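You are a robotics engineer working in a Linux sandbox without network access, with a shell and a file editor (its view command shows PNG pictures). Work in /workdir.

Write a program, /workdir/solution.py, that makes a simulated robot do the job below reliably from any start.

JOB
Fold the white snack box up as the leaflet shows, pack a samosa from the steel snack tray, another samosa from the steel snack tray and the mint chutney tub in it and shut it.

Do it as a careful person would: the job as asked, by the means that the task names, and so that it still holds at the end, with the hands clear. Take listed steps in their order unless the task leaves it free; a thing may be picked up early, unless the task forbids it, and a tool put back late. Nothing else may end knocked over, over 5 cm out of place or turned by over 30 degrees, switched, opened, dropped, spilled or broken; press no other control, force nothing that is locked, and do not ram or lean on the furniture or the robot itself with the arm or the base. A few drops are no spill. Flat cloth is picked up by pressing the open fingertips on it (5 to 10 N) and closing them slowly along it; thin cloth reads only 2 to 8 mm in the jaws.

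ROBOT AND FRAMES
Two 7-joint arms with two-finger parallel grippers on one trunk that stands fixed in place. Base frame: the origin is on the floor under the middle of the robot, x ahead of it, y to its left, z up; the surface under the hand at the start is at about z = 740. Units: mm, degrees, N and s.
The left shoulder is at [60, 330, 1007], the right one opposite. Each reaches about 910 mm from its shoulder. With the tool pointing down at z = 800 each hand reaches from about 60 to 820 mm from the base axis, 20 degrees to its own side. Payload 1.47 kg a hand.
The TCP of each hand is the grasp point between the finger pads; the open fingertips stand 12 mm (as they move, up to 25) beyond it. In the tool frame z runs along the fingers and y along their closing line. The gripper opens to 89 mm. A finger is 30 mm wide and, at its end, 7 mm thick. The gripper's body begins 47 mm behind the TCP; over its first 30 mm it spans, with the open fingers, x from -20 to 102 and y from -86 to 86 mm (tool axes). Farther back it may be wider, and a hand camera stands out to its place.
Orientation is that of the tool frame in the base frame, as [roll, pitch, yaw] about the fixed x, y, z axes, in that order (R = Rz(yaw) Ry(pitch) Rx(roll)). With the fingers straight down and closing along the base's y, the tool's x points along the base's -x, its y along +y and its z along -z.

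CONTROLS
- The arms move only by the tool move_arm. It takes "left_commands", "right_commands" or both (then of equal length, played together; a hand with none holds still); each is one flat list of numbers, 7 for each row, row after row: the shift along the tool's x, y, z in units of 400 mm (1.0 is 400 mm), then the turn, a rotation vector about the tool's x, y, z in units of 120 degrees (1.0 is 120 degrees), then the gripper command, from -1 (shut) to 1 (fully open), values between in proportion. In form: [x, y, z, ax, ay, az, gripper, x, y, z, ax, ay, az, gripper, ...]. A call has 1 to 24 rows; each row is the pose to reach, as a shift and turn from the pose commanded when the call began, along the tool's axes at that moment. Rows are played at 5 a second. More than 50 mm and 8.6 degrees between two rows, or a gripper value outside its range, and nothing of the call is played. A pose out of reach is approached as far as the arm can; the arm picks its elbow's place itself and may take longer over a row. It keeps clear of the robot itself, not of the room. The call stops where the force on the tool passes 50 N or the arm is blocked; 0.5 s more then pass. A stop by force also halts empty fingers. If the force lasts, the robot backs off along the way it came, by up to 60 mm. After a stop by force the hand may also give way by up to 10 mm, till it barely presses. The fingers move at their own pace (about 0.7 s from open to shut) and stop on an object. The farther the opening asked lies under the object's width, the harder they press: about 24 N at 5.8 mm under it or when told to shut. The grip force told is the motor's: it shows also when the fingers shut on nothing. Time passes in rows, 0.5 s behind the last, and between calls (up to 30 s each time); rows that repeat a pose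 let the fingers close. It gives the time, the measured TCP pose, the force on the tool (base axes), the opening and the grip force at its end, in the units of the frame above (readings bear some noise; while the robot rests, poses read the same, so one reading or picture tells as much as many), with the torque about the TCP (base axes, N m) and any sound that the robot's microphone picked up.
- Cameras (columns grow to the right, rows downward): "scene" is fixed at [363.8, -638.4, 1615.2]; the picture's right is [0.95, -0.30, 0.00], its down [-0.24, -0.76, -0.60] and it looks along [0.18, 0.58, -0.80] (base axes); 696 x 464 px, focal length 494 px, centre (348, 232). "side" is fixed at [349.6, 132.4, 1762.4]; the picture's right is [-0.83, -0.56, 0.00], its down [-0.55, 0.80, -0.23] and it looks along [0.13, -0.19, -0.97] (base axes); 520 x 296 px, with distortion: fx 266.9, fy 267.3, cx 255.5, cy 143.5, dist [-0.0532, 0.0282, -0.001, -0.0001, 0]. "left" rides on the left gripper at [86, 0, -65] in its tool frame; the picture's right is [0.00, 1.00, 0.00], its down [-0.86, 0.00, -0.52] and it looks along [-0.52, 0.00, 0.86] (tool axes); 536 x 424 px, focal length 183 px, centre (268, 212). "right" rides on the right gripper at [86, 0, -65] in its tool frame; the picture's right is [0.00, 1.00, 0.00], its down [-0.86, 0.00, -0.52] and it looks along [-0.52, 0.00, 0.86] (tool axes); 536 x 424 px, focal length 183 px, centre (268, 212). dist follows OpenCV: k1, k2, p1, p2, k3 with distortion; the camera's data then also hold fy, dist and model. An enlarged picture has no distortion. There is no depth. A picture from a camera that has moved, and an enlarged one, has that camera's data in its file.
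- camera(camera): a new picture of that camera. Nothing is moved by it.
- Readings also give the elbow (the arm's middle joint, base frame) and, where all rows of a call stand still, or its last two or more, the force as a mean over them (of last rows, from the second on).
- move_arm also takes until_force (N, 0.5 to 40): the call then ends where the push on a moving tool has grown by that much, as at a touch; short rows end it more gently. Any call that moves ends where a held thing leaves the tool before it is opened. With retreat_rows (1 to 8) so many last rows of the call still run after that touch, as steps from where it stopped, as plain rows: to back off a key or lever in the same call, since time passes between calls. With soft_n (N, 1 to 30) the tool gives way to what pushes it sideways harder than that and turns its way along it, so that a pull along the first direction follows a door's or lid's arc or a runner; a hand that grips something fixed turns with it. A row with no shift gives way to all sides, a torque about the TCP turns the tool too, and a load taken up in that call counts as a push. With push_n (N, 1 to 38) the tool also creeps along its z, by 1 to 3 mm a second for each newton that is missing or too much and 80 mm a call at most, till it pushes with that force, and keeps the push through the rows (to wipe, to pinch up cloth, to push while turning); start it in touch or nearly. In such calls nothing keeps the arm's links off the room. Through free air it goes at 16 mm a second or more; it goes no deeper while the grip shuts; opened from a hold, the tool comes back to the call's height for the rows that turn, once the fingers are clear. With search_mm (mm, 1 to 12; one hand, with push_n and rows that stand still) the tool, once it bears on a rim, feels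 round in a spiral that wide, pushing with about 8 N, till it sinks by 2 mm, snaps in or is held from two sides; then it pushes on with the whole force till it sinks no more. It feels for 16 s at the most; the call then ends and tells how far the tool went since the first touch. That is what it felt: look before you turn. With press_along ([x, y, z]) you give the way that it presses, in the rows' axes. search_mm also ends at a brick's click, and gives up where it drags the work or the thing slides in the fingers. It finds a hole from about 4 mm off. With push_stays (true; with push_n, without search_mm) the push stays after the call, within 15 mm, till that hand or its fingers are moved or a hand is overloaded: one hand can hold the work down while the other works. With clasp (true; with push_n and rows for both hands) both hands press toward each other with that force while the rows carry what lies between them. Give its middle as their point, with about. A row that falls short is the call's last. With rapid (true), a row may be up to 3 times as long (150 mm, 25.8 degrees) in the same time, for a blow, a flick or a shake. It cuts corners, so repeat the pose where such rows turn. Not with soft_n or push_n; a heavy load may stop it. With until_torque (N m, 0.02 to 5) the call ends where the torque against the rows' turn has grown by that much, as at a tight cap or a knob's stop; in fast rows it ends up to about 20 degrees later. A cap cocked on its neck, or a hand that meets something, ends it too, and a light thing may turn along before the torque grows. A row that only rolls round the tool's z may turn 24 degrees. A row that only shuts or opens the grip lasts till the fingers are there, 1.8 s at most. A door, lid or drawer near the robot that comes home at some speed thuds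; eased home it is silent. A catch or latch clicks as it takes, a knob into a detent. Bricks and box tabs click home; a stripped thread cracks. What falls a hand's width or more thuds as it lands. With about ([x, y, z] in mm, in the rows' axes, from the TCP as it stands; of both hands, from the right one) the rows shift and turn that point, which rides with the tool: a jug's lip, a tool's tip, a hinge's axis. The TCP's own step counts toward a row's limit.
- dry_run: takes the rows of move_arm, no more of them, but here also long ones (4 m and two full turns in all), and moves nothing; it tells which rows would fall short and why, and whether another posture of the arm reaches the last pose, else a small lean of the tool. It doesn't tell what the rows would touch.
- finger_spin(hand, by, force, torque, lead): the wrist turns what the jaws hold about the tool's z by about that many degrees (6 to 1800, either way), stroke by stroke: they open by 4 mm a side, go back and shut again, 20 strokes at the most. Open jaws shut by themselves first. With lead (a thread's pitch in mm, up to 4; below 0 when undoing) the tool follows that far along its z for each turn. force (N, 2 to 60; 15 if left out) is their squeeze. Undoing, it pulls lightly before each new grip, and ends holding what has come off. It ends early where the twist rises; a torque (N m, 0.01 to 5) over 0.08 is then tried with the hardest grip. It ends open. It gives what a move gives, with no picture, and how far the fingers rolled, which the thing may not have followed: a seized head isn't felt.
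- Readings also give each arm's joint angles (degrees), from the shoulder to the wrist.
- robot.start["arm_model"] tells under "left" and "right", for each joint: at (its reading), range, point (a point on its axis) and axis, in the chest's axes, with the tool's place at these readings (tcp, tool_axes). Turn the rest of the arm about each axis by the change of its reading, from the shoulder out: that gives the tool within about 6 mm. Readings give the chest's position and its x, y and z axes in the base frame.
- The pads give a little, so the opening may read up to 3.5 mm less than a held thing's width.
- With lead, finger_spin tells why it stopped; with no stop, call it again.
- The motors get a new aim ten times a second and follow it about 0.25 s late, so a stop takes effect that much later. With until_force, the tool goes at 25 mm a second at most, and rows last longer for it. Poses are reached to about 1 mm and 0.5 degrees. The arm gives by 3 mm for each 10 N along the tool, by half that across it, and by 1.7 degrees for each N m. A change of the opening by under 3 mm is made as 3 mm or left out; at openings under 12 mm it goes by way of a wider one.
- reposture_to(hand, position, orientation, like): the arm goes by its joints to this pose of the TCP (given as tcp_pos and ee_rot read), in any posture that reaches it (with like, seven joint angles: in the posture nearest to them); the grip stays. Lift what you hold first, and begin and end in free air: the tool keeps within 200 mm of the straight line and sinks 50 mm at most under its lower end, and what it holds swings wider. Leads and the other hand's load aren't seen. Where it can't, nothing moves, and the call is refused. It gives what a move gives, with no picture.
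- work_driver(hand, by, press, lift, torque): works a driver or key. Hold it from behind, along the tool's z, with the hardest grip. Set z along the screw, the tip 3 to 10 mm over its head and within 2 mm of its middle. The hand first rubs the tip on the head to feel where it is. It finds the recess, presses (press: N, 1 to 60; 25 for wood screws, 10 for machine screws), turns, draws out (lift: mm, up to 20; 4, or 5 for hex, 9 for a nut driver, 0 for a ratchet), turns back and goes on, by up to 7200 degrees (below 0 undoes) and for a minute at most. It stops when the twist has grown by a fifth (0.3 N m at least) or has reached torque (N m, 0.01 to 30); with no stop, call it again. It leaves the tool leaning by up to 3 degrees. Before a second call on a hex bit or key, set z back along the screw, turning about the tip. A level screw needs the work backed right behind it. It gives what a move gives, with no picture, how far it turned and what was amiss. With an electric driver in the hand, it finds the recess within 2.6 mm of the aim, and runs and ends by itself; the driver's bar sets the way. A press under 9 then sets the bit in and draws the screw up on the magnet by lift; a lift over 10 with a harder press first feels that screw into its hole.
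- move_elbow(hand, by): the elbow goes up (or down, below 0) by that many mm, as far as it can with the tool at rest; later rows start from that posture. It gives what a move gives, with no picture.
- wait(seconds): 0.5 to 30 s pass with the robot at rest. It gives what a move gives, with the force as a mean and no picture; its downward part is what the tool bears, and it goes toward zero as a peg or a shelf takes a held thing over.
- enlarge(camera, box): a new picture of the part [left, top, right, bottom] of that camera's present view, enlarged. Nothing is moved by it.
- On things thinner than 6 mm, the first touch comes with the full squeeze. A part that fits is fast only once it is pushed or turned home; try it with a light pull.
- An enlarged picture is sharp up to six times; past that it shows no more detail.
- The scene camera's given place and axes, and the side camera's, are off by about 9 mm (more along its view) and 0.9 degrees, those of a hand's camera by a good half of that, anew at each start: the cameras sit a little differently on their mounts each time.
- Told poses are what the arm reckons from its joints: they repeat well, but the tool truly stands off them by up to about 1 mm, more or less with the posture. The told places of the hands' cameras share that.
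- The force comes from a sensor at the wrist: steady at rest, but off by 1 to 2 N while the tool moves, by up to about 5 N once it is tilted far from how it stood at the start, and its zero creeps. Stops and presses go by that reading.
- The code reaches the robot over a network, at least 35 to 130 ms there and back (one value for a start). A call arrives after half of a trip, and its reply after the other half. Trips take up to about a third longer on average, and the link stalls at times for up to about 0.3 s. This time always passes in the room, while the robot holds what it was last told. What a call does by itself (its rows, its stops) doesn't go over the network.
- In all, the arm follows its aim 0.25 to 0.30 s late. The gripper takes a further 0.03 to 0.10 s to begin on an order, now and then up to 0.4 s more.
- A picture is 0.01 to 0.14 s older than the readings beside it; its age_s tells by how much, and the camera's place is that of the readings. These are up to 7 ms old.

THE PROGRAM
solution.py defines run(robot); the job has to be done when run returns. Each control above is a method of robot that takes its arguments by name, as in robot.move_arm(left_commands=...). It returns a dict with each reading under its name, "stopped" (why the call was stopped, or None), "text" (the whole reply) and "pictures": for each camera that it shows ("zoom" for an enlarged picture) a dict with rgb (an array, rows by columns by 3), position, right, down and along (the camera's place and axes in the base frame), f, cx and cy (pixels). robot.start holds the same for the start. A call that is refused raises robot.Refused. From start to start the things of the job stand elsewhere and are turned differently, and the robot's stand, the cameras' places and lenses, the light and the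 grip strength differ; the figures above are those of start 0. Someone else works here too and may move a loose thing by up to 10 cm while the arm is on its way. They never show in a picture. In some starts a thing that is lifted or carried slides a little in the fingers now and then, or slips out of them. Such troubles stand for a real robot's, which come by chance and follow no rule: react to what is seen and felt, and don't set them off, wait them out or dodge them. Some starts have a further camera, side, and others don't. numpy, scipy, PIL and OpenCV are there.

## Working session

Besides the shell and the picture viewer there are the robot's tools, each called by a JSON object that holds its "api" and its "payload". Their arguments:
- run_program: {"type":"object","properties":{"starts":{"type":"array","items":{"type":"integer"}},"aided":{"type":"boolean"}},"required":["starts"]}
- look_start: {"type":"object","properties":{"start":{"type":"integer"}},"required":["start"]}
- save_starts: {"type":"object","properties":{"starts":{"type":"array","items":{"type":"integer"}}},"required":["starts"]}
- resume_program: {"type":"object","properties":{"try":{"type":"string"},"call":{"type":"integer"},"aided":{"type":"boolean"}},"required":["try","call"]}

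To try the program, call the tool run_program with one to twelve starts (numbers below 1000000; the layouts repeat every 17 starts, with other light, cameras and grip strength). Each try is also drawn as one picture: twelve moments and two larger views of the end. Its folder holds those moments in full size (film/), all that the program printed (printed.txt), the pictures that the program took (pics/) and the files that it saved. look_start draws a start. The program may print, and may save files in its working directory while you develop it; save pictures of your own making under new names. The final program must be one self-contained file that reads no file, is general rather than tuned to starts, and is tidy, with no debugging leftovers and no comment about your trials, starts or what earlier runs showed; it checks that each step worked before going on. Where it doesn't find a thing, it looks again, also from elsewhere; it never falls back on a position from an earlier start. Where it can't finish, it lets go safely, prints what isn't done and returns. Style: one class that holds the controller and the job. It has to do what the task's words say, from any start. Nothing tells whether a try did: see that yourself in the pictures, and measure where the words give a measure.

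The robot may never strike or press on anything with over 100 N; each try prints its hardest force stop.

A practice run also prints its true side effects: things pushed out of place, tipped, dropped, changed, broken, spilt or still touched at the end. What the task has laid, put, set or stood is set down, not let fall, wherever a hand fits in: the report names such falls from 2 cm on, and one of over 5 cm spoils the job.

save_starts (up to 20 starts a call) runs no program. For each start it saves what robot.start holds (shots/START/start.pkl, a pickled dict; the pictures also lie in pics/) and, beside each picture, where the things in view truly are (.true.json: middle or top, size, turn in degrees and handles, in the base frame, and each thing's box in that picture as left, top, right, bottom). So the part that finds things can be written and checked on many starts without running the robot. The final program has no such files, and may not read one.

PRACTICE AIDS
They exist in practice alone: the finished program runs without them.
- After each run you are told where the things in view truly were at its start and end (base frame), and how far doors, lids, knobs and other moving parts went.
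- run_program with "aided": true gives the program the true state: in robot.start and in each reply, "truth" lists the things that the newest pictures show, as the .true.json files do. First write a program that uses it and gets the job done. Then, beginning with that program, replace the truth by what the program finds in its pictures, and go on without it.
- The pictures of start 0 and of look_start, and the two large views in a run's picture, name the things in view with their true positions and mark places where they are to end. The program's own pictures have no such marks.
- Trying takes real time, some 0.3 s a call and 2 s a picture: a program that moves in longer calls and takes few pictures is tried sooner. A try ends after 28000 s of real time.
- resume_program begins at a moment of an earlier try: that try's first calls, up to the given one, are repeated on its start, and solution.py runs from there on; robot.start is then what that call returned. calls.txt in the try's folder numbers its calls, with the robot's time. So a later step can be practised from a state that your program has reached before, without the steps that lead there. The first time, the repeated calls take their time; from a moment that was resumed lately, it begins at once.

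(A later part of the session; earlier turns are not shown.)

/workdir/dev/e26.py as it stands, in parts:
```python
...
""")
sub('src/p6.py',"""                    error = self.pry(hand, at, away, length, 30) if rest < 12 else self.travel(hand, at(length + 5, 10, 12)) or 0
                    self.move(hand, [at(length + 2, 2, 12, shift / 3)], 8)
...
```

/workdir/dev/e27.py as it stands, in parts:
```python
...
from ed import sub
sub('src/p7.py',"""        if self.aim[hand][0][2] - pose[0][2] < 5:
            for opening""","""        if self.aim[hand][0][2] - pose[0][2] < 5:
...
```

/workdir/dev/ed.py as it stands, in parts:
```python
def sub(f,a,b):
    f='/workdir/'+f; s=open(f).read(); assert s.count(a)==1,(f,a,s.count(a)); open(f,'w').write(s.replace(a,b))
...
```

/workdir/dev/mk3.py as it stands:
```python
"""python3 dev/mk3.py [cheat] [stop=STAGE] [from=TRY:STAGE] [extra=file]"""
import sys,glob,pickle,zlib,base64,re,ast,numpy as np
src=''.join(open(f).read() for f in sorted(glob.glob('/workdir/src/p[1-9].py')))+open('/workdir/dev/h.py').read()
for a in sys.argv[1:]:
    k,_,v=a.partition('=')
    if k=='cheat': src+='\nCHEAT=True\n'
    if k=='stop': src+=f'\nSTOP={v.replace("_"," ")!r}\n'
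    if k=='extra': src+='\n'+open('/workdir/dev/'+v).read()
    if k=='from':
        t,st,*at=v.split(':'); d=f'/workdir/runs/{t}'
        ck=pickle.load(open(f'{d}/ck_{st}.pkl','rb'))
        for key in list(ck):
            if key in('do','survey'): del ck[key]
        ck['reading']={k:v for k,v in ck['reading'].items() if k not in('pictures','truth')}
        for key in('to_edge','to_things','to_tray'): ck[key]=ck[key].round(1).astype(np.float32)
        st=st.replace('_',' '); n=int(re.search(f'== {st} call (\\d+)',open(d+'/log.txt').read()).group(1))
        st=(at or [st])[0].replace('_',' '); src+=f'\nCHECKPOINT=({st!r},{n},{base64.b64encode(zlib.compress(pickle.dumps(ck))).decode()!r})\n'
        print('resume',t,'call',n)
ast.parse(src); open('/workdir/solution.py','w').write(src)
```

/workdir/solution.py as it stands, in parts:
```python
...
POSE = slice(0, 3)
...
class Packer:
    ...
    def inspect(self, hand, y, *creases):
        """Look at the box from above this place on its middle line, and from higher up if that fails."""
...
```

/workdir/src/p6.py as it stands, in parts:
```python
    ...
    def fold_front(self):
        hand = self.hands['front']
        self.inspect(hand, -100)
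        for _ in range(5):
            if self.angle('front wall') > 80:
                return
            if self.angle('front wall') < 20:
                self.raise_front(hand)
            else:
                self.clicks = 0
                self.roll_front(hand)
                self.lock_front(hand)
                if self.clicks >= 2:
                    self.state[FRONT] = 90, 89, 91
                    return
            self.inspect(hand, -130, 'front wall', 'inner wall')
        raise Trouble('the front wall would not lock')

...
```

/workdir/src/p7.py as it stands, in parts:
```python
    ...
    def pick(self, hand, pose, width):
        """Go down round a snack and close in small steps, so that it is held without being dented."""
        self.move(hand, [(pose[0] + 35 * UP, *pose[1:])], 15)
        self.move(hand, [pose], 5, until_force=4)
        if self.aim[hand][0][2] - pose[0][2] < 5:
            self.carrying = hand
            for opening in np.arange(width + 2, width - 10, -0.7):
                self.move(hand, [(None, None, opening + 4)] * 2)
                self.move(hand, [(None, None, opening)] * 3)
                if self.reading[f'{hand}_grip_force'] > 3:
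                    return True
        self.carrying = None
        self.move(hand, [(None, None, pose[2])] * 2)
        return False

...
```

```bash
cd /workdir && python3 - <<'E'
import sys; sys.path.insert(0,'dev')
from ed import *
sub('src/p7.py',"np.arange(width + 2, width - 10, -0.7)","np.arange(width + 5, width - 10, -0.5)")
sub('src/p6.py',"""            self.inspect(hand, -130, 'front wall', 'inner wall')
        raise""","""            pinned = self.state[POSE].copy()
            self.inspect(hand, -130, 'front wall', 'inner wall')
            self.state[POSE] = (self.state[POSE] + pinned) / 2
        raise""")
E
cat dev/pk.py; python3 dev/pk.py '097_*' | head -70; cp -r src src_v4; python3 dev/mk3.py; grep -c . solution.py
```

```text
import sys,glob,pickle,re,os
for d in sorted(sum((glob.glob('/workdir/runs/'+p) for p in sys.argv[1:]),[])):
    print('==',d[-8:]); last=None; T=[l for l in open(d+'/trace.txt') if ' pack>' in l]
    for i,l in enumerate(T):
        n=int(l.split()[0]); ch=l.split()[2]
        if 'camera' in l:
            th=pickle.load(open(f'{d}/v{n:04d}.pkl','rb'))['things']
            s=sorted((t['name'][:4],*[round(x) for x in t['centre']],t['tilt']) for t in th if t['name'] in('samosa','mint chutney tub'))
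            if ch=='pack>look_down>photograph' or (last and len(s)==3==len(last) and max(abs(a-b) for p,q in zip(s,last) for a,b in zip(p[1:],q[1:]))>8 and 'still' not in ch): print(n,ch[5:],s)
            if 'still' not in ch: last=s
        elif 'left the tool' in l or 'thud' in l or (ch=='pack>pick' and 'pack>pick' not in T[i+1]) or re.search(r'/(\d\d|[89]) j',l) or ('set_down' in ch and 'STOP' in l):
            print('  ',n,ch[5:],re.search(r'\| l (.*?) j',l).group(1),re.sub(r'.*?(!!|STOP|$)',r'\1',l.strip(),1)[:75])
== start153
313 look_down>photograph [('mint', 522, 233, 756, 0), ('samo', 567, 157, 754, 0), ('samo', 618, 91, 754, 0)]
   327 pick [-111.3 -328.     9.5] F[-0.7 -0.7  0.4] w55.3/3 
   331 carry>set_down [46.2 12.9  7.2] F[-1.  -0.6  0.4] w55.3/4 STOP stopped in row 20 (left hand): the force on the tool changed by as muc
334 look_down>photograph [('mint', 522, 233, 756, 0), ('samo', 409, -186, 752, 0), ('samo', 618, 91, 754, 0)]
   346 pick [-155.1 -255.    10.5] F[-0.9 -1.1  1.1] w56.3/7 
   350 carry>set_down [-48.3  14.6   8.5] F[-0.8 -1.   0.4] w56.3/7 STOP stopped in row 20 (left hand): the force on the tool changed by as muc
353 look_down>photograph [('mint', 522, 233, 756, 0), ('samo', 409, -186, 752, 0), ('samo', 510, -178, 752, 0)]
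   360 pick [ -54.  -397.6   27.7] F[-1.  -0.9  1. ] w65.5/0 
362 look_down>photograph [('mint', 541, 199, 756, 0), ('samo', 409, -186, 752, 0), ('samo', 510, -178, 752, 0)]
   384 pick [ -74.7 -362.7    9.2] F[-1.  -1.2  0.6] w50.4/4 
   388 carry>set_down [ -2.  -24.3   6.7] F[-0.7 -1.1  0.7] w50.4/4 STOP stopped in row 20 (left hand): the force on the tool changed by as muc
391 look_down>photograph [('mint', 464, -139, 754, 0), ('samo', 410, -185, 752, 0), ('samo', 510, -177, 752, 0)]
== start154
308 look_down>photograph [('mint', 525, 143, 756, 0), ('samo', 380, 50, 754, 0), ('samo', 448, 100, 754, 0)]
   316 pick [ 165.7 -127.5   11.1] F[-0.   0.4 -0.3] w56.3/6 STOP stopped in row 3 (left hand): the held thing left the tool; the comman
   320 carry>set_down [45.4 14.1  7.9] F[0.3 0.4 0.1] w56.3/6 STOP stopped in row 20 (left hand): the force on the tool changed by as muc
323 look_down>photograph [('mint', 525, 143, 756, 0), ('samo', 448, 99, 754, 0), ('samo', 452, -122, 752, 0)]
   333 pick [ 115.6 -195.6   10.5] F[0.2 0.3 0. ] w55.2/3 STOP stopped in row 3 (left hand): the held thing left the tool; the comman
   335 pick [ 115.6 -195.6   10.7] F[0.5 0.5 0.6] w54.7/5 
   339 carry>set_down [-46.4  14.2   8.1] F[0.2 0.3 0.3] w54.7/6 STOP stopped in row 20 (left hand): the force on the tool changed by as muc
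342 look_down>photograph [('mint', 525, 143, 756, 0), ('samo', 452, -122, 752, 0), ('samo', 540, -149, 752, 0)]
   362 pick [  54.3 -261.     9.4] F[0.5 0.1 0.3] w50.4/18 
   363 carry [  55.1 -261.    39.3] F[ 0.4  0.3 -0.3] w50.4/19 
   364 carry [ -0.8 -25.   81.4] F[ 0.4  0.4 -0.4] w50.4/18 
   366 carry>set_down [ -1.  -25.8   7.2] F[0.4 0.3 0.4] w50.4/18 STOP stopped in row 20 (left hand): the force on the tool changed by as muc
369 look_down>photograph [('mint', 508, -97, 754, 0), ('samo', 452, -120, 752, 0), ('samo', 540, -147, 752, 0)]
== start155
296 look_down>photograph [('mint', 313, 236, 756, 0), ('samo', 400, 219, 754, 0), ('samo', 483, 213, 754, 0)]
   306 pick [  32.2 -332.3   11.7] F[-0.2  0.1 -0.2] w56.8/3 STOP stopped in row 3 (left hand): the held thing left the tool; the comman
   310 carry>set_down [46.4 13.7  9.3] F[-0.2 -0.3  0.2] w56.8/3 STOP stopped in row 20 (left hand): the force on the tool changed by as muc
313 look_down>photograph [('mint', 313, 236, 756, 0), ('samo', 406, -136, 752, 0), ('samo', 485, 213, 754, 0)]
   321 pick [ -43.6 -323.2   10.1] F[-0.3  0.1  0.9] w55.9/9 
   322 carry [ -43.2 -323.2   39.8] F[-0.2  0.3 -0.4] w55.9/9 
   323 carry [-47.7  13.7  82.1] F[-0.3  0.2 -0.5] w55.9/9 
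   325 carry>set_down [-47.1  14.    7.8] F[-0.2  0.   0.2] w55.9/9 STOP stopped in row 20 (left hand): the force on the tool changed by as muc
328 look_down>photograph [('mint', 313, 236, 756, 0), ('samo', 406, -136, 752, 0), ('samo', 494, -124, 752, 0)]
   348 pick [ 129.1 -347.1    9.2] F[-0.2  0.  -0.3] w50.0/27 
   349 carry [ 129.6 -346.6   39.4] F[-0.4  0.1 -0.7] w50.0/28 
   350 carry [  0.2 -23.   82.6] F[-0.1 -0.3 -0.2] w50.0/27 
   352 carry>set_down [ -1.1 -23.2   7. ] F[-0.3 -0.1  0.3] w50.0/28 STOP stopped in row 20 (left hand): the force on the tool changed by as muc
355 look_down>photograph [('mint', 447, -88, 754, 0), ('samo', 406, -136, 752, 0), ('samo', 494, -124, 752, 0)]
== start158
331 look_down>photograph [('mint', 627, 165, 756, 0), ('samo', 461, 208, 754, 0), ('samo', 543, 192, 754, 0)]
   341 pick [ -13.1 -311.7   11. ] F[-0.6  0.   0.3] w56.8/4 STOP stopped in row 3 (left hand): the held thing left the tool; the comman
   345 carry>set_down [46.2 14.2  8.3] F[-0.3  0.8 -0.2] w56.8/4 STOP stopped in row 20 (left hand): the force on the tool changed by as muc
348 look_down>photograph [('mint', 627, 165, 756, 0), ('samo', 468, -123, 752, 0), ('samo', 544, 192, 754, 0)]
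   358 pick [ -80.6 -278.8    9.2] F[-0.7  0.6  0.4] w56.8/3 STOP stopped in row 3 (left hand): the held thing left the tool; the comman
   362 carry>set_down [-46.4  14.3   6.4] F[-0.6  0.6  0.7] w56.8/4 STOP stopped in row 20 (left hand): the force on the tool changed by as muc
365 look_down>photograph [('mint', 627, 165, 756, 0), ('samo', 468, -123, 752, 0), ('samo', 567, -114, 752, 0)]
   383 pick [-166.2 -235.8    9.1] F[-0.4  0.4  0.2] w50.8/2 STOP stopped in row 3 (left hand): the held thing left the tool; the comman
   385 pick [-166.4 -235.6    9.2] F[-0.4  0.2  0.3] w50.8/19 
   386 carry [-165.7 -235.9   39.7] F[-0.6  0.3 -0.1] w50.8/19 
   387 carry [  0.1 -24.4  81.8] F[-0.8  0.5 -0.2] w50.8/18 
   389 carry>set_down [  0.3 -24.2   7.3] F[-0.7  0.   0.3] w50.8/19 STOP stopped in row 20 (left hand): the force on the tool changed by as muc
392 look_down>photograph [('mint', 507, -74, 754, 0), ('samo', 467, -121, 752, 0), ('samo', 566, -112, 752, 0)]
== start159
279 look_down>photograph [('mint', 803, 123, 756, 0), ('samo', 689, 252, 754, 0), ('samo', 748, 193, 754, 0)]
   288 pick [-216.7 -324.9   21.9] F[0.2 0.9 1.3] w56.9/0 
290 look_down>photograph [('mint', 803, 123, 756, 0), ('samo', 687, 254, 754, 0), ('samo', 748, 193, 754, 0)]
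   304 pick [-216.8 -322.6   10. ] F[0.2 0.9 0.7] w56.9/4 
   308 carry>set_down [45.4 14.4  7.1] F[0.6 0.6 0.4] w56.9/4 STOP stopped in row 20 (left hand): the force on the tool changed by as muc
311 look_down>photograph [('mint', 803, 123, 756, 0), ('samo', 470, -116, 752, 0), ('samo', 748, 193, 754, 0)]
   319 pick [-261.9 -259.7   11.2] F[0.5 0.6 2.6] w56.2/10 
   320 carry [-262.  -260.1   40.9] F[ 0.4  1.  -0.3] w56.2/9 
   321 carry [-47.4  14.9  82.3] F[ 0.4  1.1 -0.2] w56.2/9 
   323 carry>set_down [-48.   15.1   9. ] F[0.8 0.7 0.2] w56.2/10 STOP stopped in row 20 (left hand): the force on the tool changed by as muc
326 look_down>photograph [('mint', 803, 123, 756, 0), ('samo', 470, -116, 752, 0), ('samo', 570, -114, 752, 0)]
   344 pick [-315.3 -179.1   14.4] F[0.4 0.3 0.8] w50.7/3 STOP stopped in row 3 (left hand): the held thing left the tool; the comman
   346 pick [-315.4 -179.2   14.6] F[0.5 0.1 0.9] w50.7/17 
1446/workdir/dev/pk.py:12: DeprecationWarning: 'count' is passed as positional argument
  print('  ',n,ch[5:],re.search(r'\| l (.*?) j',l).group(1),re.sub(r'.*?(!!|STOP|$)',r'\1',l.strip(),1)[:75])
```

{"api": "run_program", "payload": {"starts": [170,172,173,174,178,180,183,185], "aided": true}}

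```text
start 170: the program ran to its end; ended at 853 s after 421 calls; force stops 0; side effects: none; picture: runs/098_start170/film.png
truly, at the start (base frame, mm): white snack box middle [499.0, -129.0, 741.0], turned -158.0 degrees; samosa middle [565.0, 157.0, 756.0], turned 92.0 degrees; white snack box inside top [499.0, -130.0, 742.0], turned -158.0 degrees; samosa middle [617.0, 91.0, 756.0], turned 42.0 degrees; mint chutney tub middle [520.0, 233.0, 757.0], turned 34.0 degrees; white snack box right side middle [384.0, -175.0, 741.0], turned to 0.0 degrees (shut 90.0, open 0.0); white snack box front wall middle [459.0, -29.0, 741.0], turned to 0.0 degrees (shut 90.0, open 0.0); white snack box right front ear middle [345.0, -76.0, 741.0], turned to 0.0 degrees (shut 90.0, open 0.0); white snack box back wall middle [539.0, -229.0, 741.0], turned to -0.0 degrees (shut 90.0, open 0.0); white snack box right back ear middle [424.0, -274.0, 741.0], turned to -0.0 degrees (shut 90.0, open 0.0); white snack box wall top middle [448.0, -1.0, 741.0], turned to 0.0 degrees (shut 90.0, open 0.0); white snack box inner wall middle [437.0, 27.0, 741.0], turned to 0.0 degrees (shut 90.0, open 0.0); white snack box left side middle [614.0, -83.0, 741.0], turned to -0.2 degrees (shut 90.0, open 0.0); steel snack tray middle [571.0, 159.0, 747.0], turned 34.0 degrees; white snack box left front ear middle [574.0, 16.0, 741.0], turned to -0.0 degrees (shut 90.0, open 0.0); white snack box left back ear middle [653.0, -182.0, 741.0], turned to 0.0 degrees (shut 90.0, open 0.0)
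truly, at the end (base frame, mm): white snack box middle [445.0, -147.0, 741.0], turned -171.0 degrees; samosa middle [400.0, -169.0, 752.0], turned 9.0 degrees; white snack box inside top [445.0, -148.0, 742.0], turned -171.0 degrees; samosa middle [490.0, -155.0, 752.0], turned 9.0 degrees; mint chutney tub middle [440.0, -125.0, 754.0], turned 58.0 degrees; white snack box wall top middle [432.0, -70.0, 797.0], turned to 87.9 degrees (shut 90.0, open 0.0); white snack box front wall middle [432.0, -68.0, 769.0], turned to 89.5 degrees (shut 90.0, open 0.0); white snack box lid flap middle [433.0, -77.0, 772.0], turned to 87.4 degrees (shut 90.0, open 0.0); white snack box inner wall middle [433.0, -73.0, 770.0], turned to 91.4 degrees (shut 90.0, open 0.0); white snack box left front ear middle [498.0, -60.0, 768.0], turned to 89.6 degrees (shut 90.0, open 0.0); white snack box right front ear middle [367.0, -81.0, 769.0], turned to 89.6 degrees (shut 90.0, open 0.0); white snack box lid middle [446.0, -152.0, 796.0], turned to 92.5 degrees (shut 90.0, open 0.0); white snack box left lid wing middle [534.0, -134.0, 775.0], turned to 95.0 degrees (shut 90.0, open 0.0); white snack box left side middle [539.0, -132.0, 769.0], turned to 90.7 degrees (shut 90.0, open 0.0); white snack box right side middle [350.0, -162.0, 769.0], turned to 90.4 degrees (shut 90.0, open 0.0); white snack box back wall middle [458.0, -227.0, 769.0], turned to 87.9 degrees (shut 90.0, open 0.0)
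truly, parts that move: white snack box right side turns from 90 (shut) to 0 (open) degrees: 0 at the start, 0 to 155.7 on the way, 90.4 at the end; white snack box front wall turns from 90 (shut) to 0 (open) degrees: 0 at the start, -0.2 to 90.6 on the way, 89.5 at the end; white snack box right front ear turns from 90 (shut) to 0 (open) degrees: 0 at the start, -52 to 154 on the way, 89.6 at the end; white snack box back wall turns from 90 (shut) to 0 (open) degrees: -0 at the start, -0 to 90.4 on the way, 87.9 at the end; white snack box right back ear turns from 90 (shut) to 0 (open) degrees: -0 at the start, -51.9 to 154.1 on the way, 89.5 at the end; white snack box wall top turns from 90 (shut) to 0 (open) degrees: 0 at the start, 0 to 91.5 on the way, 87.9 at the end; white snack box inner wall turns from 90 (shut) to 0 (open) degrees: 0 at the start, 0 to 139.6 on the way, 91.4 at the end; white snack box left side turns from 90 (shut) to 0 (open) degrees: -0.2 at the start, -0.2 to 152.7 on the way, 90.7 at the end
The box is folded, packed and shut.
END 853.1 || front:90 top:88 inn:91 back:88 lid:92 flap:87 NS:90 NW:96 NBE:90 NFE:90 FS:91 FW:95 FBE:90 FFE:90 @445,-147,189

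start 172: the program ran to its end; ended at 876 s after 423 calls; force stops 0; side effects: none; picture: runs/098_start172/film.png
truly, at the start (base frame, mm): white snack box middle [384.0, -26.0, 741.0], turned -178.0 degrees; samosa middle [483.0, 213.0, 756.0], turned 91.0 degrees; white snack box inside top [384.0, -27.0, 742.0], turned -178.0 degrees; samosa middle [400.0, 219.0, 756.0], turned 141.0 degrees; mint chutney tub middle [313.0, 236.0, 757.0], turned 83.0 degrees; white snack box left side middle [508.0, -22.0, 741.0], turned to 0.0 degrees (shut 90.0, open 0.0); white snack box left front ear middle [504.0, 85.0, 741.0], turned to -0.0 degrees (shut 90.0, open 0.0); white snack box left back ear middle [511.0, -128.0, 741.0], turned to 0.0 degrees (shut 90.0, open 0.0); snack box leaflet middle [773.0, -120.0, 873.0], turned -91.0 degrees; white snack box front wall middle [380.0, 82.0, 741.0], turned to 0.0 degrees (shut 90.0, open 0.0); white snack box back wall middle [387.0, -134.0, 741.0], turned to 0.1 degrees (shut 90.0, open 0.0); white snack box wall top middle [379.0, 112.0, 741.0], turned to -0.1 degrees (shut 90.0, open 0.0); roti cloth middle [506.0, 581.0, 753.0], its own corners [[430.0, 586.0, 741.0], [506.0, 628.0, 741.0], [632.0, 632.0, 741.0], [519.0, 530.0, 741.0]], 30% lying open; white snack box inner wall middle [378.0, 142.0, 741.0], turned to -0.1 degrees (shut 90.0, open 0.0); white snack box left lid wing middle [506.0, -237.0, 741.0], turned to 0.0 degrees (shut 90.0, open 0.0); steel snack tray middle [402.0, 225.0, 747.0], turned 83.0 degrees
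truly, at the end (base frame, mm): white snack box middle [446.0, -99.0, 741.0], turned -178.0 degrees; samosa middle [405.0, -123.0, 752.0], turned -119.0 degrees; white snack box inside top [446.0, -100.0, 742.0], turned -178.0 degrees; samosa middle [491.0, -111.0, 752.0], turned 1.0 degrees; mint chutney tub middle [444.0, -74.0, 754.0], turned 99.0 degrees; white snack box wall top middle [444.0, -21.0, 797.0], turned to 85.5 degrees (shut 90.0, open 0.0); white snack box front wall middle [444.0, -19.0, 769.0], turned to 89.5 degrees (shut 90.0, open 0.0); white snack box inner wall middle [444.0, -24.0, 770.0], turned to 93.8 degrees (shut 90.0, open 0.0); white snack box lid flap middle [444.0, -28.0, 770.0], turned to 86.9 degrees (shut 90.0, open 0.0); white snack box left front ear middle [510.0, -20.0, 769.0], turned to 89.6 degrees (shut 90.0, open 0.0); white snack box right front ear middle [377.0, -23.0, 769.0], turned to 89.6 degrees (shut 90.0, open 0.0); white snack box lid middle [446.0, -104.0, 796.0], turned to 93.0 degrees (shut 90.0, open 0.0); white snack box left lid wing middle [537.0, -98.0, 774.0], turned to 95.1 degrees (shut 90.0, open 0.0); white snack box left side middle [542.0, -96.0, 769.0], turned to 90.4 degrees (shut 90.0, open 0.0); white snack box right side middle [350.0, -101.0, 769.0], turned to 90.0 degrees (shut 90.0, open 0.0); white snack box back wall middle [448.0, -179.0, 769.0], turned to 87.9 degrees (shut 90.0, open 0.0)
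truly, parts that move: white snack box left side turns from 90 (shut) to 0 (open) degrees: 0 at the start, 0 to 154.5 on the way, 90.4 at the end; white snack box left front ear turns from 90 (shut) to 0 (open) degrees: -0 at the start, -46.4 to 153.9 on the way, 89.6 at the end; white snack box left back ear turns from 90 (shut) to 0 (open) degrees: 0 at the start, -46.3 to 153.2 on the way, 89.5 at the end; white snack box front wall turns from 90 (shut) to 0 (open) degrees: 0 at the start, -0.1 to 90.6 on the way, 89.5 at the end; white snack box back wall turns from 90 (shut) to 0 (open) degrees: 0.1 at the start, 0 to 90.4 on the way, 87.9 at the end; white snack box wall top turns from 90 (shut) to 0 (open) degrees: -0.1 at the start, -0.1 to 91.7 on the way, 85.5 at the end; white snack box inner wall turns from 90 (shut) to 0 (open) degrees: -0.1 at the start, -0.1 to 140.9 on the way, 93.8 at the end; white snack box left lid wing turns from 90 (shut) to 0 (open) degrees: 0 at the start, 0 to 163 on the way, 95.1 at the end
The box is folded, packed and shut.
END 875.6 || front:90 top:86 inn:94 back:88 lid:93 flap:87 NS:90 NW:96 NBE:90 NFE:90 FS:90 FW:95 FBE:90 FFE:90 @446,-99,182

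start 173: the program ran to its end; ended at 785 s after 381 calls; force stops 0; side effects: none; picture: runs/098_start173/film.png
truly, at the start (base frame, mm): white snack box middle [382.0, -186.0, 741.0], turned -174.0 degrees; samosa middle [564.0, 197.0, 754.0], turned 92.0 degrees; white snack box inside top [382.0, -187.0, 742.0], turned -174.0 degrees; samosa middle [615.0, 131.0, 754.0], turned 42.0 degrees; mint chutney tub middle [520.0, 274.0, 756.0], turned 34.0 degrees; snack box leaflet middle [709.0, -205.0, 873.0], turned -101.0 degrees; white snack box left back ear middle [517.0, -278.0, 741.0], turned to 0.0 degrees (shut 90.0, open 0.0); white snack box left side middle [506.0, -173.0, 741.0], turned to 0.0 degrees (shut 90.0, open 0.0); white snack box left lid wing middle [519.0, -388.0, 741.0], turned to 0.0 degrees (shut 90.0, open 0.0); steel snack tray middle [570.0, 199.0, 746.0], turned 34.0 degrees; white snack box left front ear middle [494.0, -67.0, 741.0], turned to -0.0 degrees (shut 90.0, open 0.0); white snack box back wall middle [394.0, -293.0, 741.0], turned to -0.0 degrees (shut 90.0, open 0.0); white snack box lid middle [405.0, -396.0, 741.0], turned to 0.0 degrees (shut 90.0, open 0.0); roti cloth middle [456.0, 531.0, 753.0], its own corners [[380.0, 536.0, 741.0], [456.0, 578.0, 741.0], [582.0, 582.0, 741.0], [469.0, 481.0, 741.0]], 30% lying open; white snack box front wall middle [371.0, -79.0, 741.0], turned to -0.0 degrees (shut 90.0, open 0.0); white snack box wall top middle [368.0, -48.0, 741.0], turned to -0.0 degrees (shut 90.0, open 0.0)
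truly, at the end (base frame, mm): white snack box middle [395.0, -177.0, 741.0], turned -176.0 degrees; samosa middle [348.0, -194.0, 752.0], turned 2.0 degrees; white snack box inside top [395.0, -178.0, 742.0], turned -176.0 degrees; samosa middle [441.0, -190.0, 752.0], turned 3.0 degrees; mint chutney tub middle [393.0, -155.0, 754.0], turned 52.0 degrees; white snack box wall top middle [390.0, -99.0, 797.0], turned to 86.5 degrees (shut 90.0, open 0.0); white snack box lid flap middle [390.0, -106.0, 774.0], turned to 88.0 degrees (shut 90.0, open 0.0); white snack box front wall middle [390.0, -97.0, 769.0], turned to 89.5 degrees (shut 90.0, open 0.0); white snack box inner wall middle [390.0, -102.0, 770.0], turned to 92.8 degrees (shut 90.0, open 0.0); white snack box right front ear middle [323.0, -104.0, 769.0], turned to 89.6 degrees (shut 90.0, open 0.0); white snack box left front ear middle [456.0, -95.0, 768.0], turned to 89.6 degrees (shut 90.0, open 0.0); white snack box lid middle [395.0, -182.0, 797.0], turned to 91.9 degrees (shut 90.0, open 0.0); white snack box right lid wing middle [305.0, -184.0, 775.0], turned to 95.7 degrees (shut 90.0, open 0.0); white snack box left lid wing middle [485.0, -173.0, 775.0], turned to 95.4 degrees (shut 90.0, open 0.0); white snack box right side middle [299.0, -183.0, 769.0], turned to 89.8 degrees (shut 90.0, open 0.0); white snack box left side middle [490.0, -171.0, 769.0], turned to 90.6 degrees (shut 90.0, open 0.0)
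truly, parts that move: white snack box left back ear turns from 90 (shut) to 0 (open) degrees: 0 at the start, -50.6 to 154.6 on the way, 89.5 at the end; white snack box left side turns from 90 (shut) to 0 (open) degrees: 0 at the start, 0 to 155.6 on the way, 90.6 at the end; white snack box left lid wing turns from 90 (shut) to 0 (open) degrees: 0 at the start, 0 to 163.7 on the way, 95.4 at the end; white snack box left front ear turns from 90 (shut) to 0 (open) degrees: -0 at the start, -50.7 to 153 on the way, 89.6 at the end; white snack box back wall turns from 90 (shut) to 0 (open) degrees: -0 at the start, -0 to 90.4 on the way, 87.9 at the end; white snack box lid turns from 90 (shut) to 0 (open) degrees: 0 at the start, -1.7 to 92.2 on the way, 91.9 at the end; white snack box front wall turns from 90 (shut) to 0 (open) degrees: -0 at the start, -0.1 to 90.6 on the way, 89.5 at the end; white snack box wall top turns from 90 (shut) to 0 (open) degrees: -0 at the start, -0 to 90.9 on the way, 86.5 at the end
The box is folded, packed and shut.
END 785.2 || front:90 top:86 inn:93 back:88 lid:92 flap:88 NS:90 NW:96 NBE:90 NFE:90 FS:91 FW:95 FBE:90 FFE:90 @395,-177,184

start 174: the program ran to its end; ended at 1119 s after 613 calls; force stops 0; side effects: none; picture: runs/098_start174/film.png
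truly, at the start (base frame, mm): white snack box middle [408.0, -214.0, 741.0], turned -175.0 degrees; samosa middle [552.0, 200.0, 754.0], turned 127.0 degrees; white snack box inside top [408.0, -216.0, 742.0], turned -175.0 degrees; samosa middle [632.0, 175.0, 754.0], turned 77.0 degrees; mint chutney tub middle [472.0, 237.0, 756.0], turned 69.0 degrees; steel snack tray middle [556.0, 205.0, 746.0], turned 69.0 degrees; white snack box inner wall middle [392.0, -47.0, 741.0], turned to 0.0 degrees (shut 90.0, open 0.0); white snack box front wall middle [398.0, -107.0, 741.0], turned to -0.0 degrees (shut 90.0, open 0.0); white snack box left side middle [532.0, -203.0, 741.0], turned to 0.0 degrees (shut 90.0, open 0.0); white snack box wall top middle [395.0, -77.0, 741.0], turned to 0.0 degrees (shut 90.0, open 0.0); white snack box left front ear middle [521.0, -97.0, 741.0], turned to -0.0 degrees (shut 90.0, open 0.0); white snack box back wall middle [418.0, -322.0, 741.0], turned to -0.0 degrees (shut 90.0, open 0.0); white snack box right side middle [284.0, -226.0, 741.0], turned to -0.0 degrees (shut 90.0, open 0.0); white snack box right front ear middle [275.0, -120.0, 741.0], turned to -0.0 degrees (shut 90.0, open 0.0); white snack box left back ear middle [541.0, -309.0, 741.0], turned to 0.0 degrees (shut 90.0, open 0.0); snack box leaflet middle [717.0, -186.0, 873.0], turned -102.0 degrees
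truly, at the end (base frame, mm): white snack box middle [408.0, -157.0, 741.0], turned -178.0 degrees; white snack box inside top [408.0, -158.0, 742.0], turned -178.0 degrees; samosa middle [451.0, -170.0, 752.0], turned 1.0 degrees; mint chutney tub middle [405.0, -133.0, 754.0], turned -60.0 degrees; white snack box wall top middle [405.0, -79.0, 797.0], turned to 89.3 degrees (shut 90.0, open 0.0); white snack box lid flap middle [405.0, -86.0, 774.0], turned to 88.1 degrees (shut 90.0, open 0.0); white snack box front wall middle [405.0, -77.0, 769.0], turned to 89.5 degrees (shut 90.0, open 0.0); white snack box inner wall middle [405.0, -82.0, 769.0], turned to 89.9 degrees (shut 90.0, open 0.0); white snack box left front ear middle [471.0, -77.0, 769.0], turned to 89.6 degrees (shut 90.0, open 0.0); white snack box right front ear middle [339.0, -82.0, 768.0], turned to 89.6 degrees (shut 90.0, open 0.0); white snack box lid middle [408.0, -163.0, 797.0], turned to 91.8 degrees (shut 90.0, open 0.0); white snack box left lid wing middle [498.0, -155.0, 776.0], turned to 95.1 degrees (shut 90.0, open 0.0); white snack box right lid wing middle [317.0, -162.0, 776.0], turned to 95.6 degrees (shut 90.0, open 0.0); white snack box left side middle [503.0, -154.0, 769.0], turned to 90.3 degrees (shut 90.0, open 0.0); white snack box right side middle [312.0, -160.0, 769.0], turned to 90.9 degrees (shut 90.0, open 0.0); white snack box back wall middle [410.0, -238.0, 769.0], turned to 87.9 degrees (shut 90.0, open 0.0)
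truly, parts that move: white snack box inner wall turns from 90 (shut) to 0 (open) degrees: 0 at the start, 0 to 140.4 on the way, 89.9 at the end; white snack box front wall turns from 90 (shut) to 0 (open) degrees: -0 at the start, -0.1 to 90.6 on the way, 89.5 at the end; white snack box left side turns from 90 (shut) to 0 (open) degrees: 0 at the start, 0 to 154.3 on the way, 90.3 at the end; white snack box wall top turns from 90 (shut) to 0 (open) degrees: 0 at the start, 0 to 93 on the way, 89.3 at the end; white snack box left front ear turns from 90 (shut) to 0 (open) degrees: -0 at the start, -45.3 to 154.2 on the way, 89.6 at the end; white snack box back wall turns from 90 (shut) to 0 (open) degrees: -0 at the start, -0 to 90.4 on the way, 87.9 at the end; white snack box right side turns from 90 (shut) to 0 (open) degrees: -0 at the start, -0 to 155.5 on the way, 90.9 at the end; white snack box right front ear turns from 90 (shut) to 0 (open) degrees: -0 at the start, -50.9 to 153.7 on the way, 89.6 at the end
The box is folded, packed and shut.
END 1118.6 || front:90 top:89 inn:90 back:88 lid:92 flap:88 NS:91 NW:96 NBE:90 NFE:90 FS:90 FW:95 FBE:90 FFE:90 @408,-157,182

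start 178: the program ran to its end; ended at 819 s after 396 calls; force stops 0; side effects: none; picture: runs/098_start178/film.png
truly, at the start (base frame, mm): white snack box middle [407.0, -139.0, 741.0], turned 172.0 degrees; samosa middle [629.0, 284.0, 754.0], turned -180.0 degrees; white snack box inside top [407.0, -140.0, 742.0], turned 172.0 degrees; samosa middle [623.0, 200.0, 754.0], turned -130.0 degrees; mint chutney tub middle [605.0, 114.0, 756.0], turned 172.0 degrees; white snack box back wall middle [393.0, -245.0, 741.0], turned to -0.0 degrees (shut 90.0, open 0.0); white snack box left side middle [530.0, -155.0, 741.0], turned to 0.0 degrees (shut 90.0, open 0.0); white snack box left back ear middle [516.0, -261.0, 741.0], turned to 0.0 degrees (shut 90.0, open 0.0); white snack box front wall middle [422.0, -32.0, 741.0], turned to -0.0 degrees (shut 90.0, open 0.0); white snack box right side middle [284.0, -122.0, 741.0], turned to 0.0 degrees (shut 90.0, open 0.0); white snack box left front ear middle [544.0, -50.0, 741.0], turned to -0.0 degrees (shut 90.0, open 0.0); white snack box wall top middle [426.0, -2.0, 741.0], turned to -0.0 degrees (shut 90.0, open 0.0); white snack box right back ear middle [270.0, -228.0, 741.0], turned to 0.0 degrees (shut 90.0, open 0.0); white snack box inner wall middle [430.0, 28.0, 741.0], turned to -0.0 degrees (shut 90.0, open 0.0); white snack box lid middle [379.0, -348.0, 741.0], turned to 0.0 degrees (shut 90.0, open 0.0); white snack box right front ear middle [299.0, -16.0, 741.0], turned to -0.0 degrees (shut 90.0, open 0.0)
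truly, at the end (base frame, mm): white snack box middle [423.0, -145.0, 741.0], turned 180.0 degrees; samosa middle [368.0, -171.0, 752.0], turned 119.0 degrees; white snack box inside top [423.0, -147.0, 742.0], turned 180.0 degrees; samosa middle [473.0, -171.0, 752.0], turned -121.0 degrees; mint chutney tub middle [422.0, -121.0, 754.0], turned -128.0 degrees; white snack box wall top middle [424.0, -68.0, 797.0], turned to 87.8 degrees (shut 90.0, open 0.0); white snack box lid flap middle [424.0, -74.0, 774.0], turned to 88.0 degrees (shut 90.0, open 0.0); white snack box front wall middle [424.0, -66.0, 769.0], turned to 89.5 degrees (shut 90.0, open 0.0); white snack box inner wall middle [424.0, -71.0, 770.0], turned to 91.5 degrees (shut 90.0, open 0.0); white snack box right front ear middle [357.0, -68.0, 769.0], turned to 89.6 degrees (shut 90.0, open 0.0); white snack box left front ear middle [490.0, -68.0, 768.0], turned to 89.6 degrees (shut 90.0, open 0.0); white snack box lid middle [423.0, -151.0, 797.0], turned to 91.9 degrees (shut 90.0, open 0.0); white snack box right lid wing middle [333.0, -147.0, 775.0], turned to 96.0 degrees (shut 90.0, open 0.0); white snack box left lid wing middle [514.0, -147.0, 775.0], turned to 95.7 degrees (shut 90.0, open 0.0); white snack box right side middle [327.0, -145.0, 769.0], turned to 90.1 degrees (shut 90.0, open 0.0); white snack box left side middle [519.0, -146.0, 769.0], turned to 90.7 degrees (shut 90.0, open 0.0)
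truly, parts that move: white snack box back wall turns from 90 (shut) to 0 (open) degrees: -0 at the start, -0 to 90.4 on the way, 87.9 at the end; white snack box left side turns from 90 (shut) to 0 (open) degrees: 0 at the start, 0 to 156.2 on the way, 90.7 at the end; white snack box left back ear turns from 90 (shut) to 0 (open) degrees: 0 at the start, -53 to 154.1 on the way, 89.6 at the end; white snack box front wall turns from 90 (shut) to 0 (open) degrees: -0 at the start, -0.2 to 90.6 on the way, 89.5 at the end; white snack box right side turns from 90 (shut) to 0 (open) degrees: 0 at the start, 0 to 154.6 on the way, 90.1 at the end; white snack box left front ear turns from 90 (shut) to 0 (open) degrees: -0 at the start, -53.1 to 153.2 on the way, 89.6 at the end; white snack box wall top turns from 90 (shut) to 0 (open) degrees: -0 at the start, -0 to 91.1 on the way, 87.8 at the end; white snack box right back ear turns from 90 (shut) to 0 (open) degrees: 0 at the start, -47.1 to 153.8 on the way, 89.5 at the end
The box is folded, packed and shut.
END 818.8 || front:90 top:88 inn:92 back:88 lid:92 flap:88 NS:90 NW:96 NBE:90 NFE:90 FS:91 FW:96 FBE:90 FFE:90 @423,-145,180

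start 180: the program ran to its end; ended at 854 s after 418 calls; force stops 0; side effects: none; picture: runs/098_start180/film.png
truly, at the start (base frame, mm): white snack box middle [452.0, -56.0, 741.0], turned 152.0 degrees; samosa middle [493.0, 303.0, 754.0], turned -126.0 degrees; white snack box inside top [451.0, -57.0, 742.0], turned 152.0 degrees; samosa middle [556.0, 248.0, 754.0], turned -76.0 degrees; mint chutney tub middle [616.0, 183.0, 756.0], turned -134.0 degrees; white snack box back wall middle [400.0, -150.0, 741.0], turned to -0.0 degrees (shut 90.0, open 0.0); white snack box left side middle [561.0, -115.0, 741.0], turned to -0.0 degrees (shut 90.0, open 0.0); white snack box front wall middle [503.0, 39.0, 741.0], turned to -0.0 degrees (shut 90.0, open 0.0); white snack box left back ear middle [510.0, -208.0, 741.0], turned to 0.0 degrees (shut 90.0, open 0.0); white snack box right side middle [343.0, 3.0, 741.0], turned to -0.0 degrees (shut 90.0, open 0.0); white snack box right back ear middle [292.0, -90.0, 741.0], turned to 0.0 degrees (shut 90.0, open 0.0); white snack box wall top middle [518.0, 66.0, 741.0], turned to 0.0 degrees (shut 90.0, open 0.0); white snack box left front ear middle [611.0, -21.0, 741.0], turned to -0.0 degrees (shut 90.0, open 0.0); white snack box lid middle [351.0, -242.0, 741.0], turned to 0.0 degrees (shut 90.0, open 0.0); white snack box right front ear middle [394.0, 97.0, 741.0], turned to -0.0 degrees (shut 90.0, open 0.0); white snack box inner wall middle [532.0, 92.0, 741.0], turned to 0.0 degrees (shut 90.0, open 0.0)
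truly, at the end (base frame, mm): white snack box middle [435.0, -70.0, 741.0], turned -179.0 degrees; samosa middle [383.0, -84.0, 752.0], turned 1.0 degrees; white snack box inside top [435.0, -71.0, 742.0], turned -179.0 degrees; samosa middle [485.0, -95.0, 752.0], turned -119.0 degrees; mint chutney tub middle [433.0, -48.0, 754.0], turned -117.0 degrees; white snack box wall top middle [433.0, 8.0, 797.0], turned to 88.5 degrees (shut 90.0, open 0.0); white snack box front wall middle [433.0, 10.0, 769.0], turned to 89.5 degrees (shut 90.0, open 0.0); white snack box lid flap middle [433.0, 1.0, 772.0], turned to 87.3 degrees (shut 90.0, open 0.0); white snack box inner wall middle [433.0, 5.0, 770.0], turned to 90.8 degrees (shut 90.0, open 0.0); white snack box right front ear middle [366.0, 6.0, 769.0], turned to 89.6 degrees (shut 90.0, open 0.0); white snack box left front ear middle [499.0, 9.0, 768.0], turned to 89.6 degrees (shut 90.0, open 0.0); white snack box lid middle [435.0, -76.0, 796.0], turned to 92.6 degrees (shut 90.0, open 0.0); white snack box right lid wing middle [345.0, -74.0, 774.0], turned to 95.5 degrees (shut 90.0, open 0.0); white snack box left lid wing middle [525.0, -70.0, 774.0], turned to 96.1 degrees (shut 90.0, open 0.0); white snack box right side middle [339.0, -72.0, 769.0], turned to 89.8 degrees (shut 90.0, open 0.0); white snack box left side middle [530.0, -68.0, 769.0], turned to 91.0 degrees (shut 90.0, open 0.0)
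truly, parts that move: white snack box back wall turns from 90 (shut) to 0 (open) degrees: -0 at the start, -0.1 to 90.4 on the way, 87.9 at the end; white snack box left side turns from 90 (shut) to 0 (open) degrees: -0 at the start, -0 to 154.6 on the way, 91 at the end; white snack box front wall turns from 90 (shut) to 0 (open) degrees: -0 at the start, -0.1 to 90.6 on the way, 89.5 at the end; white snack box left back ear turns from 90 (shut) to 0 (open) degrees: 0 at the start, -46.9 to 154.2 on the way, 89.6 at the end; white snack box right side turns from 90 (shut) to 0 (open) degrees: -0 at the start, -0 to 155.7 on the way, 89.8 at the end; white snack box right back ear turns from 90 (shut) to 0 (open) degrees: 0 at the start, -52.1 to 154.9 on the way, 89.5 at the end; white snack box wall top turns from 90 (shut) to 0 (open) degrees: 0 at the start, 0 to 92.4 on the way, 88.5 at the end; white snack box left front ear turns from 90 (shut) to 0 (open) degrees: -0 at the start, -47 to 153.9 on the way, 89.6 at the end
The box is folded, packed and shut.
END 854.1 || front:90 top:88 inn:91 back:88 lid:93 flap:87 NS:90 NW:96 NBE:90 NFE:90 FS:91 FW:96 FBE:90 FFE:90 @435,-70,181

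start 183: the program ran to its end; ended at 836 s after 411 calls; force stops 0; side effects: none; picture: runs/098_start183/film.png
truly, at the start (base frame, mm): white snack box middle [415.0, -154.0, 741.0], turned 164.0 degrees; samosa middle [432.0, 256.0, 754.0], turned -129.0 degrees; white snack box inside top [415.0, -155.0, 742.0], turned 164.0 degrees; samosa middle [492.0, 198.0, 754.0], turned -79.0 degrees; mint chutney tub middle [548.0, 129.0, 756.0], turned -137.0 degrees; steel snack tray middle [487.0, 195.0, 746.0], turned -137.0 degrees; white snack box back wall middle [384.0, -257.0, 741.0], turned to -0.0 degrees (shut 90.0, open 0.0); white snack box left side middle [534.0, -189.0, 741.0], turned to 0.0 degrees (shut 90.0, open 0.0); white snack box left back ear middle [503.0, -291.0, 741.0], turned to 0.0 degrees (shut 90.0, open 0.0); white snack box front wall middle [445.0, -50.0, 741.0], turned to -0.0 degrees (shut 90.0, open 0.0); white snack box right side middle [296.0, -119.0, 741.0], turned to -0.0 degrees (shut 90.0, open 0.0); white snack box right back ear middle [266.0, -221.0, 741.0], turned to 0.0 degrees (shut 90.0, open 0.0); white snack box wall top middle [454.0, -21.0, 741.0], turned to -0.0 degrees (shut 90.0, open 0.0); white snack box left front ear middle [564.0, -87.0, 741.0], turned to -0.0 degrees (shut 90.0, open 0.0); white snack box inner wall middle [462.0, 7.0, 741.0], turned to -0.0 degrees (shut 90.0, open 0.0); white snack box lid middle [355.0, -357.0, 741.0], turned to -0.0 degrees (shut 90.0, open 0.0)
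truly, at the end (base frame, mm): white snack box middle [432.0, -143.0, 741.0], turned 177.0 degrees; samosa middle [388.0, -167.0, 752.0], turned -123.0 degrees; white snack box inside top [432.0, -145.0, 742.0], turned 177.0 degrees; samosa middle [480.0, -172.0, 752.0], turned -123.0 degrees; mint chutney tub middle [432.0, -120.0, 754.0], turned -125.0 degrees; white snack box wall top middle [436.0, -66.0, 797.0], turned to 88.1 degrees (shut 90.0, open 0.0); white snack box lid flap middle [436.0, -72.0, 773.0], turned to 87.7 degrees (shut 90.0, open 0.0); white snack box front wall middle [436.0, -64.0, 769.0], turned to 89.5 degrees (shut 90.0, open 0.0); white snack box inner wall middle [436.0, -69.0, 770.0], turned to 91.2 degrees (shut 90.0, open 0.0); white snack box right front ear middle [369.0, -63.0, 769.0], turned to 89.6 degrees (shut 90.0, open 0.0); white snack box left front ear middle [503.0, -69.0, 769.0], turned to 89.6 degrees (shut 90.0, open 0.0); white snack box lid middle [432.0, -149.0, 797.0], turned to 92.2 degrees (shut 90.0, open 0.0); white snack box right lid wing middle [342.0, -141.0, 775.0], turned to 95.7 degrees (shut 90.0, open 0.0); white snack box left lid wing middle [522.0, -150.0, 775.0], turned to 96.5 degrees (shut 90.0, open 0.0); white snack box right side middle [336.0, -139.0, 769.0], turned to 89.4 degrees (shut 90.0, open 0.0); white snack box left side middle [528.0, -148.0, 769.0], turned to 90.4 degrees (shut 90.0, open 0.0)
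truly, parts that move: white snack box back wall turns from 90 (shut) to 0 (open) degrees: -0 at the start, -0 to 90.4 on the way, 87.9 at the end; white snack box left side turns from 90 (shut) to 0 (open) degrees: 0 at the start, 0 to 154.4 on the way, 90.4 at the end; white snack box left back ear turns from 90 (shut) to 0 (open) degrees: 0 at the start, -45.6 to 154.5 on the way, 89.5 at the end; white snack box front wall turns from 90 (shut) to 0 (open) degrees: -0 at the start, -0.1 to 90.6 on the way, 89.5 at the end; white snack box right side turns from 90 (shut) to 0 (open) degrees: -0 at the start, -0 to 155.4 on the way, 89.4 at the end; white snack box right back ear turns from 90 (shut) to 0 (open) degrees: 0 at the start, -50.5 to 154.5 on the way, 89.5 at the end; white snack box wall top turns from 90 (shut) to 0 (open) degrees: -0 at the start, -0 to 91.3 on the way, 88.1 at the end; white snack box left front ear turns from 90 (shut) to 0 (open) degrees: -0 at the start, -45.7 to 153.4 on the way, 89.6 at the end
The box is folded, packed and shut.
END 835.8 || front:90 top:88 inn:91 back:88 lid:92 flap:88 NS:89 NW:96 NBE:90 NFE:90 FS:90 FW:96 FBE:90 FFE:90 @432,-143,177

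start 185: the program ran to its end; ended at 867 s after 425 calls; force stops 0; side effects: none; picture: runs/098_start185/film.png
truly, at the start (base frame, mm): white snack box middle [555.0, -158.0, 741.0], turned 159.0 degrees; samosa middle [765.0, 139.0, 754.0], turned 52.0 degrees; white snack box inside top [554.0, -159.0, 742.0], turned 159.0 degrees; samosa middle [703.0, 196.0, 754.0], turned 102.0 degrees; mint chutney tub middle [647.0, 264.0, 756.0], turned 44.0 degrees; white snack box back wall middle [517.0, -259.0, 741.0], turned to -0.0 degrees (shut 90.0, open 0.0); white snack box left back ear middle [633.0, -301.0, 741.0], turned to 0.0 degrees (shut 90.0, open 0.0); white snack box left side middle [671.0, -202.0, 741.0], turned to 0.0 degrees (shut 90.0, open 0.0); white snack box lid middle [480.0, -356.0, 741.0], turned to 0.0 degrees (shut 90.0, open 0.0); white snack box right back ear middle [401.0, -214.0, 741.0], turned to 0.0 degrees (shut 90.0, open 0.0); white snack box left lid wing middle [586.0, -400.0, 741.0], turned to 0.0 degrees (shut 90.0, open 0.0); white snack box right side middle [439.0, -114.0, 741.0], turned to 0.0 degrees (shut 90.0, open 0.0); white snack box front wall middle [593.0, -57.0, 741.0], turned to -0.0 degrees (shut 90.0, open 0.0); white snack box left front ear middle [708.0, -102.0, 741.0], turned to -0.0 degrees (shut 90.0, open 0.0); white snack box right lid wing middle [371.0, -319.0, 741.0], turned to 0.0 degrees (shut 90.0, open 0.0); white snack box wall top middle [604.0, -29.0, 741.0], turned to -0.0 degrees (shut 90.0, open 0.0)
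truly, at the end (base frame, mm): white snack box middle [510.0, -87.0, 741.0], turned -173.0 degrees; samosa middle [465.0, -108.0, 752.0], turned 5.0 degrees; white snack box inside top [510.0, -88.0, 742.0], turned -173.0 degrees; samosa middle [554.0, -96.0, 752.0], turned -173.0 degrees; mint chutney tub middle [506.0, -63.0, 754.0], turned 66.0 degrees; white snack box wall top middle [500.0, -10.0, 797.0], turned to 88.0 degrees (shut 90.0, open 0.0); white snack box front wall middle [500.0, -8.0, 769.0], turned to 89.5 degrees (shut 90.0, open 0.0); white snack box inner wall middle [500.0, -13.0, 770.0], turned to 91.3 degrees (shut 90.0, open 0.0); white snack box lid flap middle [501.0, -16.0, 770.0], turned to 86.8 degrees (shut 90.0, open 0.0); white snack box left front ear middle [566.0, -2.0, 769.0], turned to 89.6 degrees (shut 90.0, open 0.0); white snack box right front ear middle [434.0, -18.0, 769.0], turned to 89.6 degrees (shut 90.0, open 0.0); white snack box lid middle [510.0, -93.0, 796.0], turned to 93.2 degrees (shut 90.0, open 0.0); white snack box left lid wing middle [600.0, -78.0, 774.0], turned to 95.6 degrees (shut 90.0, open 0.0); white snack box right lid wing middle [420.0, -100.0, 774.0], turned to 95.5 degrees (shut 90.0, open 0.0); white snack box left side middle [605.0, -75.0, 769.0], turned to 90.1 degrees (shut 90.0, open 0.0); white snack box right side middle [414.0, -99.0, 769.0], turned to 89.8 degrees (shut 90.0, open 0.0)
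truly, parts that move: white snack box back wall turns from 90 (shut) to 0 (open) degrees: -0 at the start, -0 to 90.4 on the way, 87.9 at the end; white snack box left back ear turns from 90 (shut) to 0 (open) degrees: 0 at the start, -53.8 to 152.3 on the way, 89.5 at the end; white snack box left side turns from 90 (shut) to 0 (open) degrees: 0 at the start, 0 to 156.5 on the way, 90.1 at the end; white snack box lid turns from 90 (shut) to 0 (open) degrees: 0 at the start, -1.6 to 93.2 on the way, 93.2 at the end; white snack box right back ear turns from 90 (shut) to 0 (open) degrees: 0 at the start, -43.5 to 154.8 on the way, 89.5 at the end; white snack box left lid wing turns from 90 (shut) to 0 (open) degrees: 0 at the start, 0 to 163.3 on the way, 95.6 at the end; white snack box right side turns from 90 (shut) to 0 (open) degrees: 0 at the start, 0 to 153.7 on the way, 89.8 at the end; white snack box front wall turns from 90 (shut) to 0 (open) degrees: -0 at the start, -0.2 to 90.6 on the way, 89.5 at the end
The box is folded, packed and shut.
END 866.7 || front:90 top:88 inn:91 back:88 lid:93 flap:87 NS:90 NW:96 NBE:90 NFE:90 FS:90 FW:96 FBE:90 FFE:90 @510,-87,187
```

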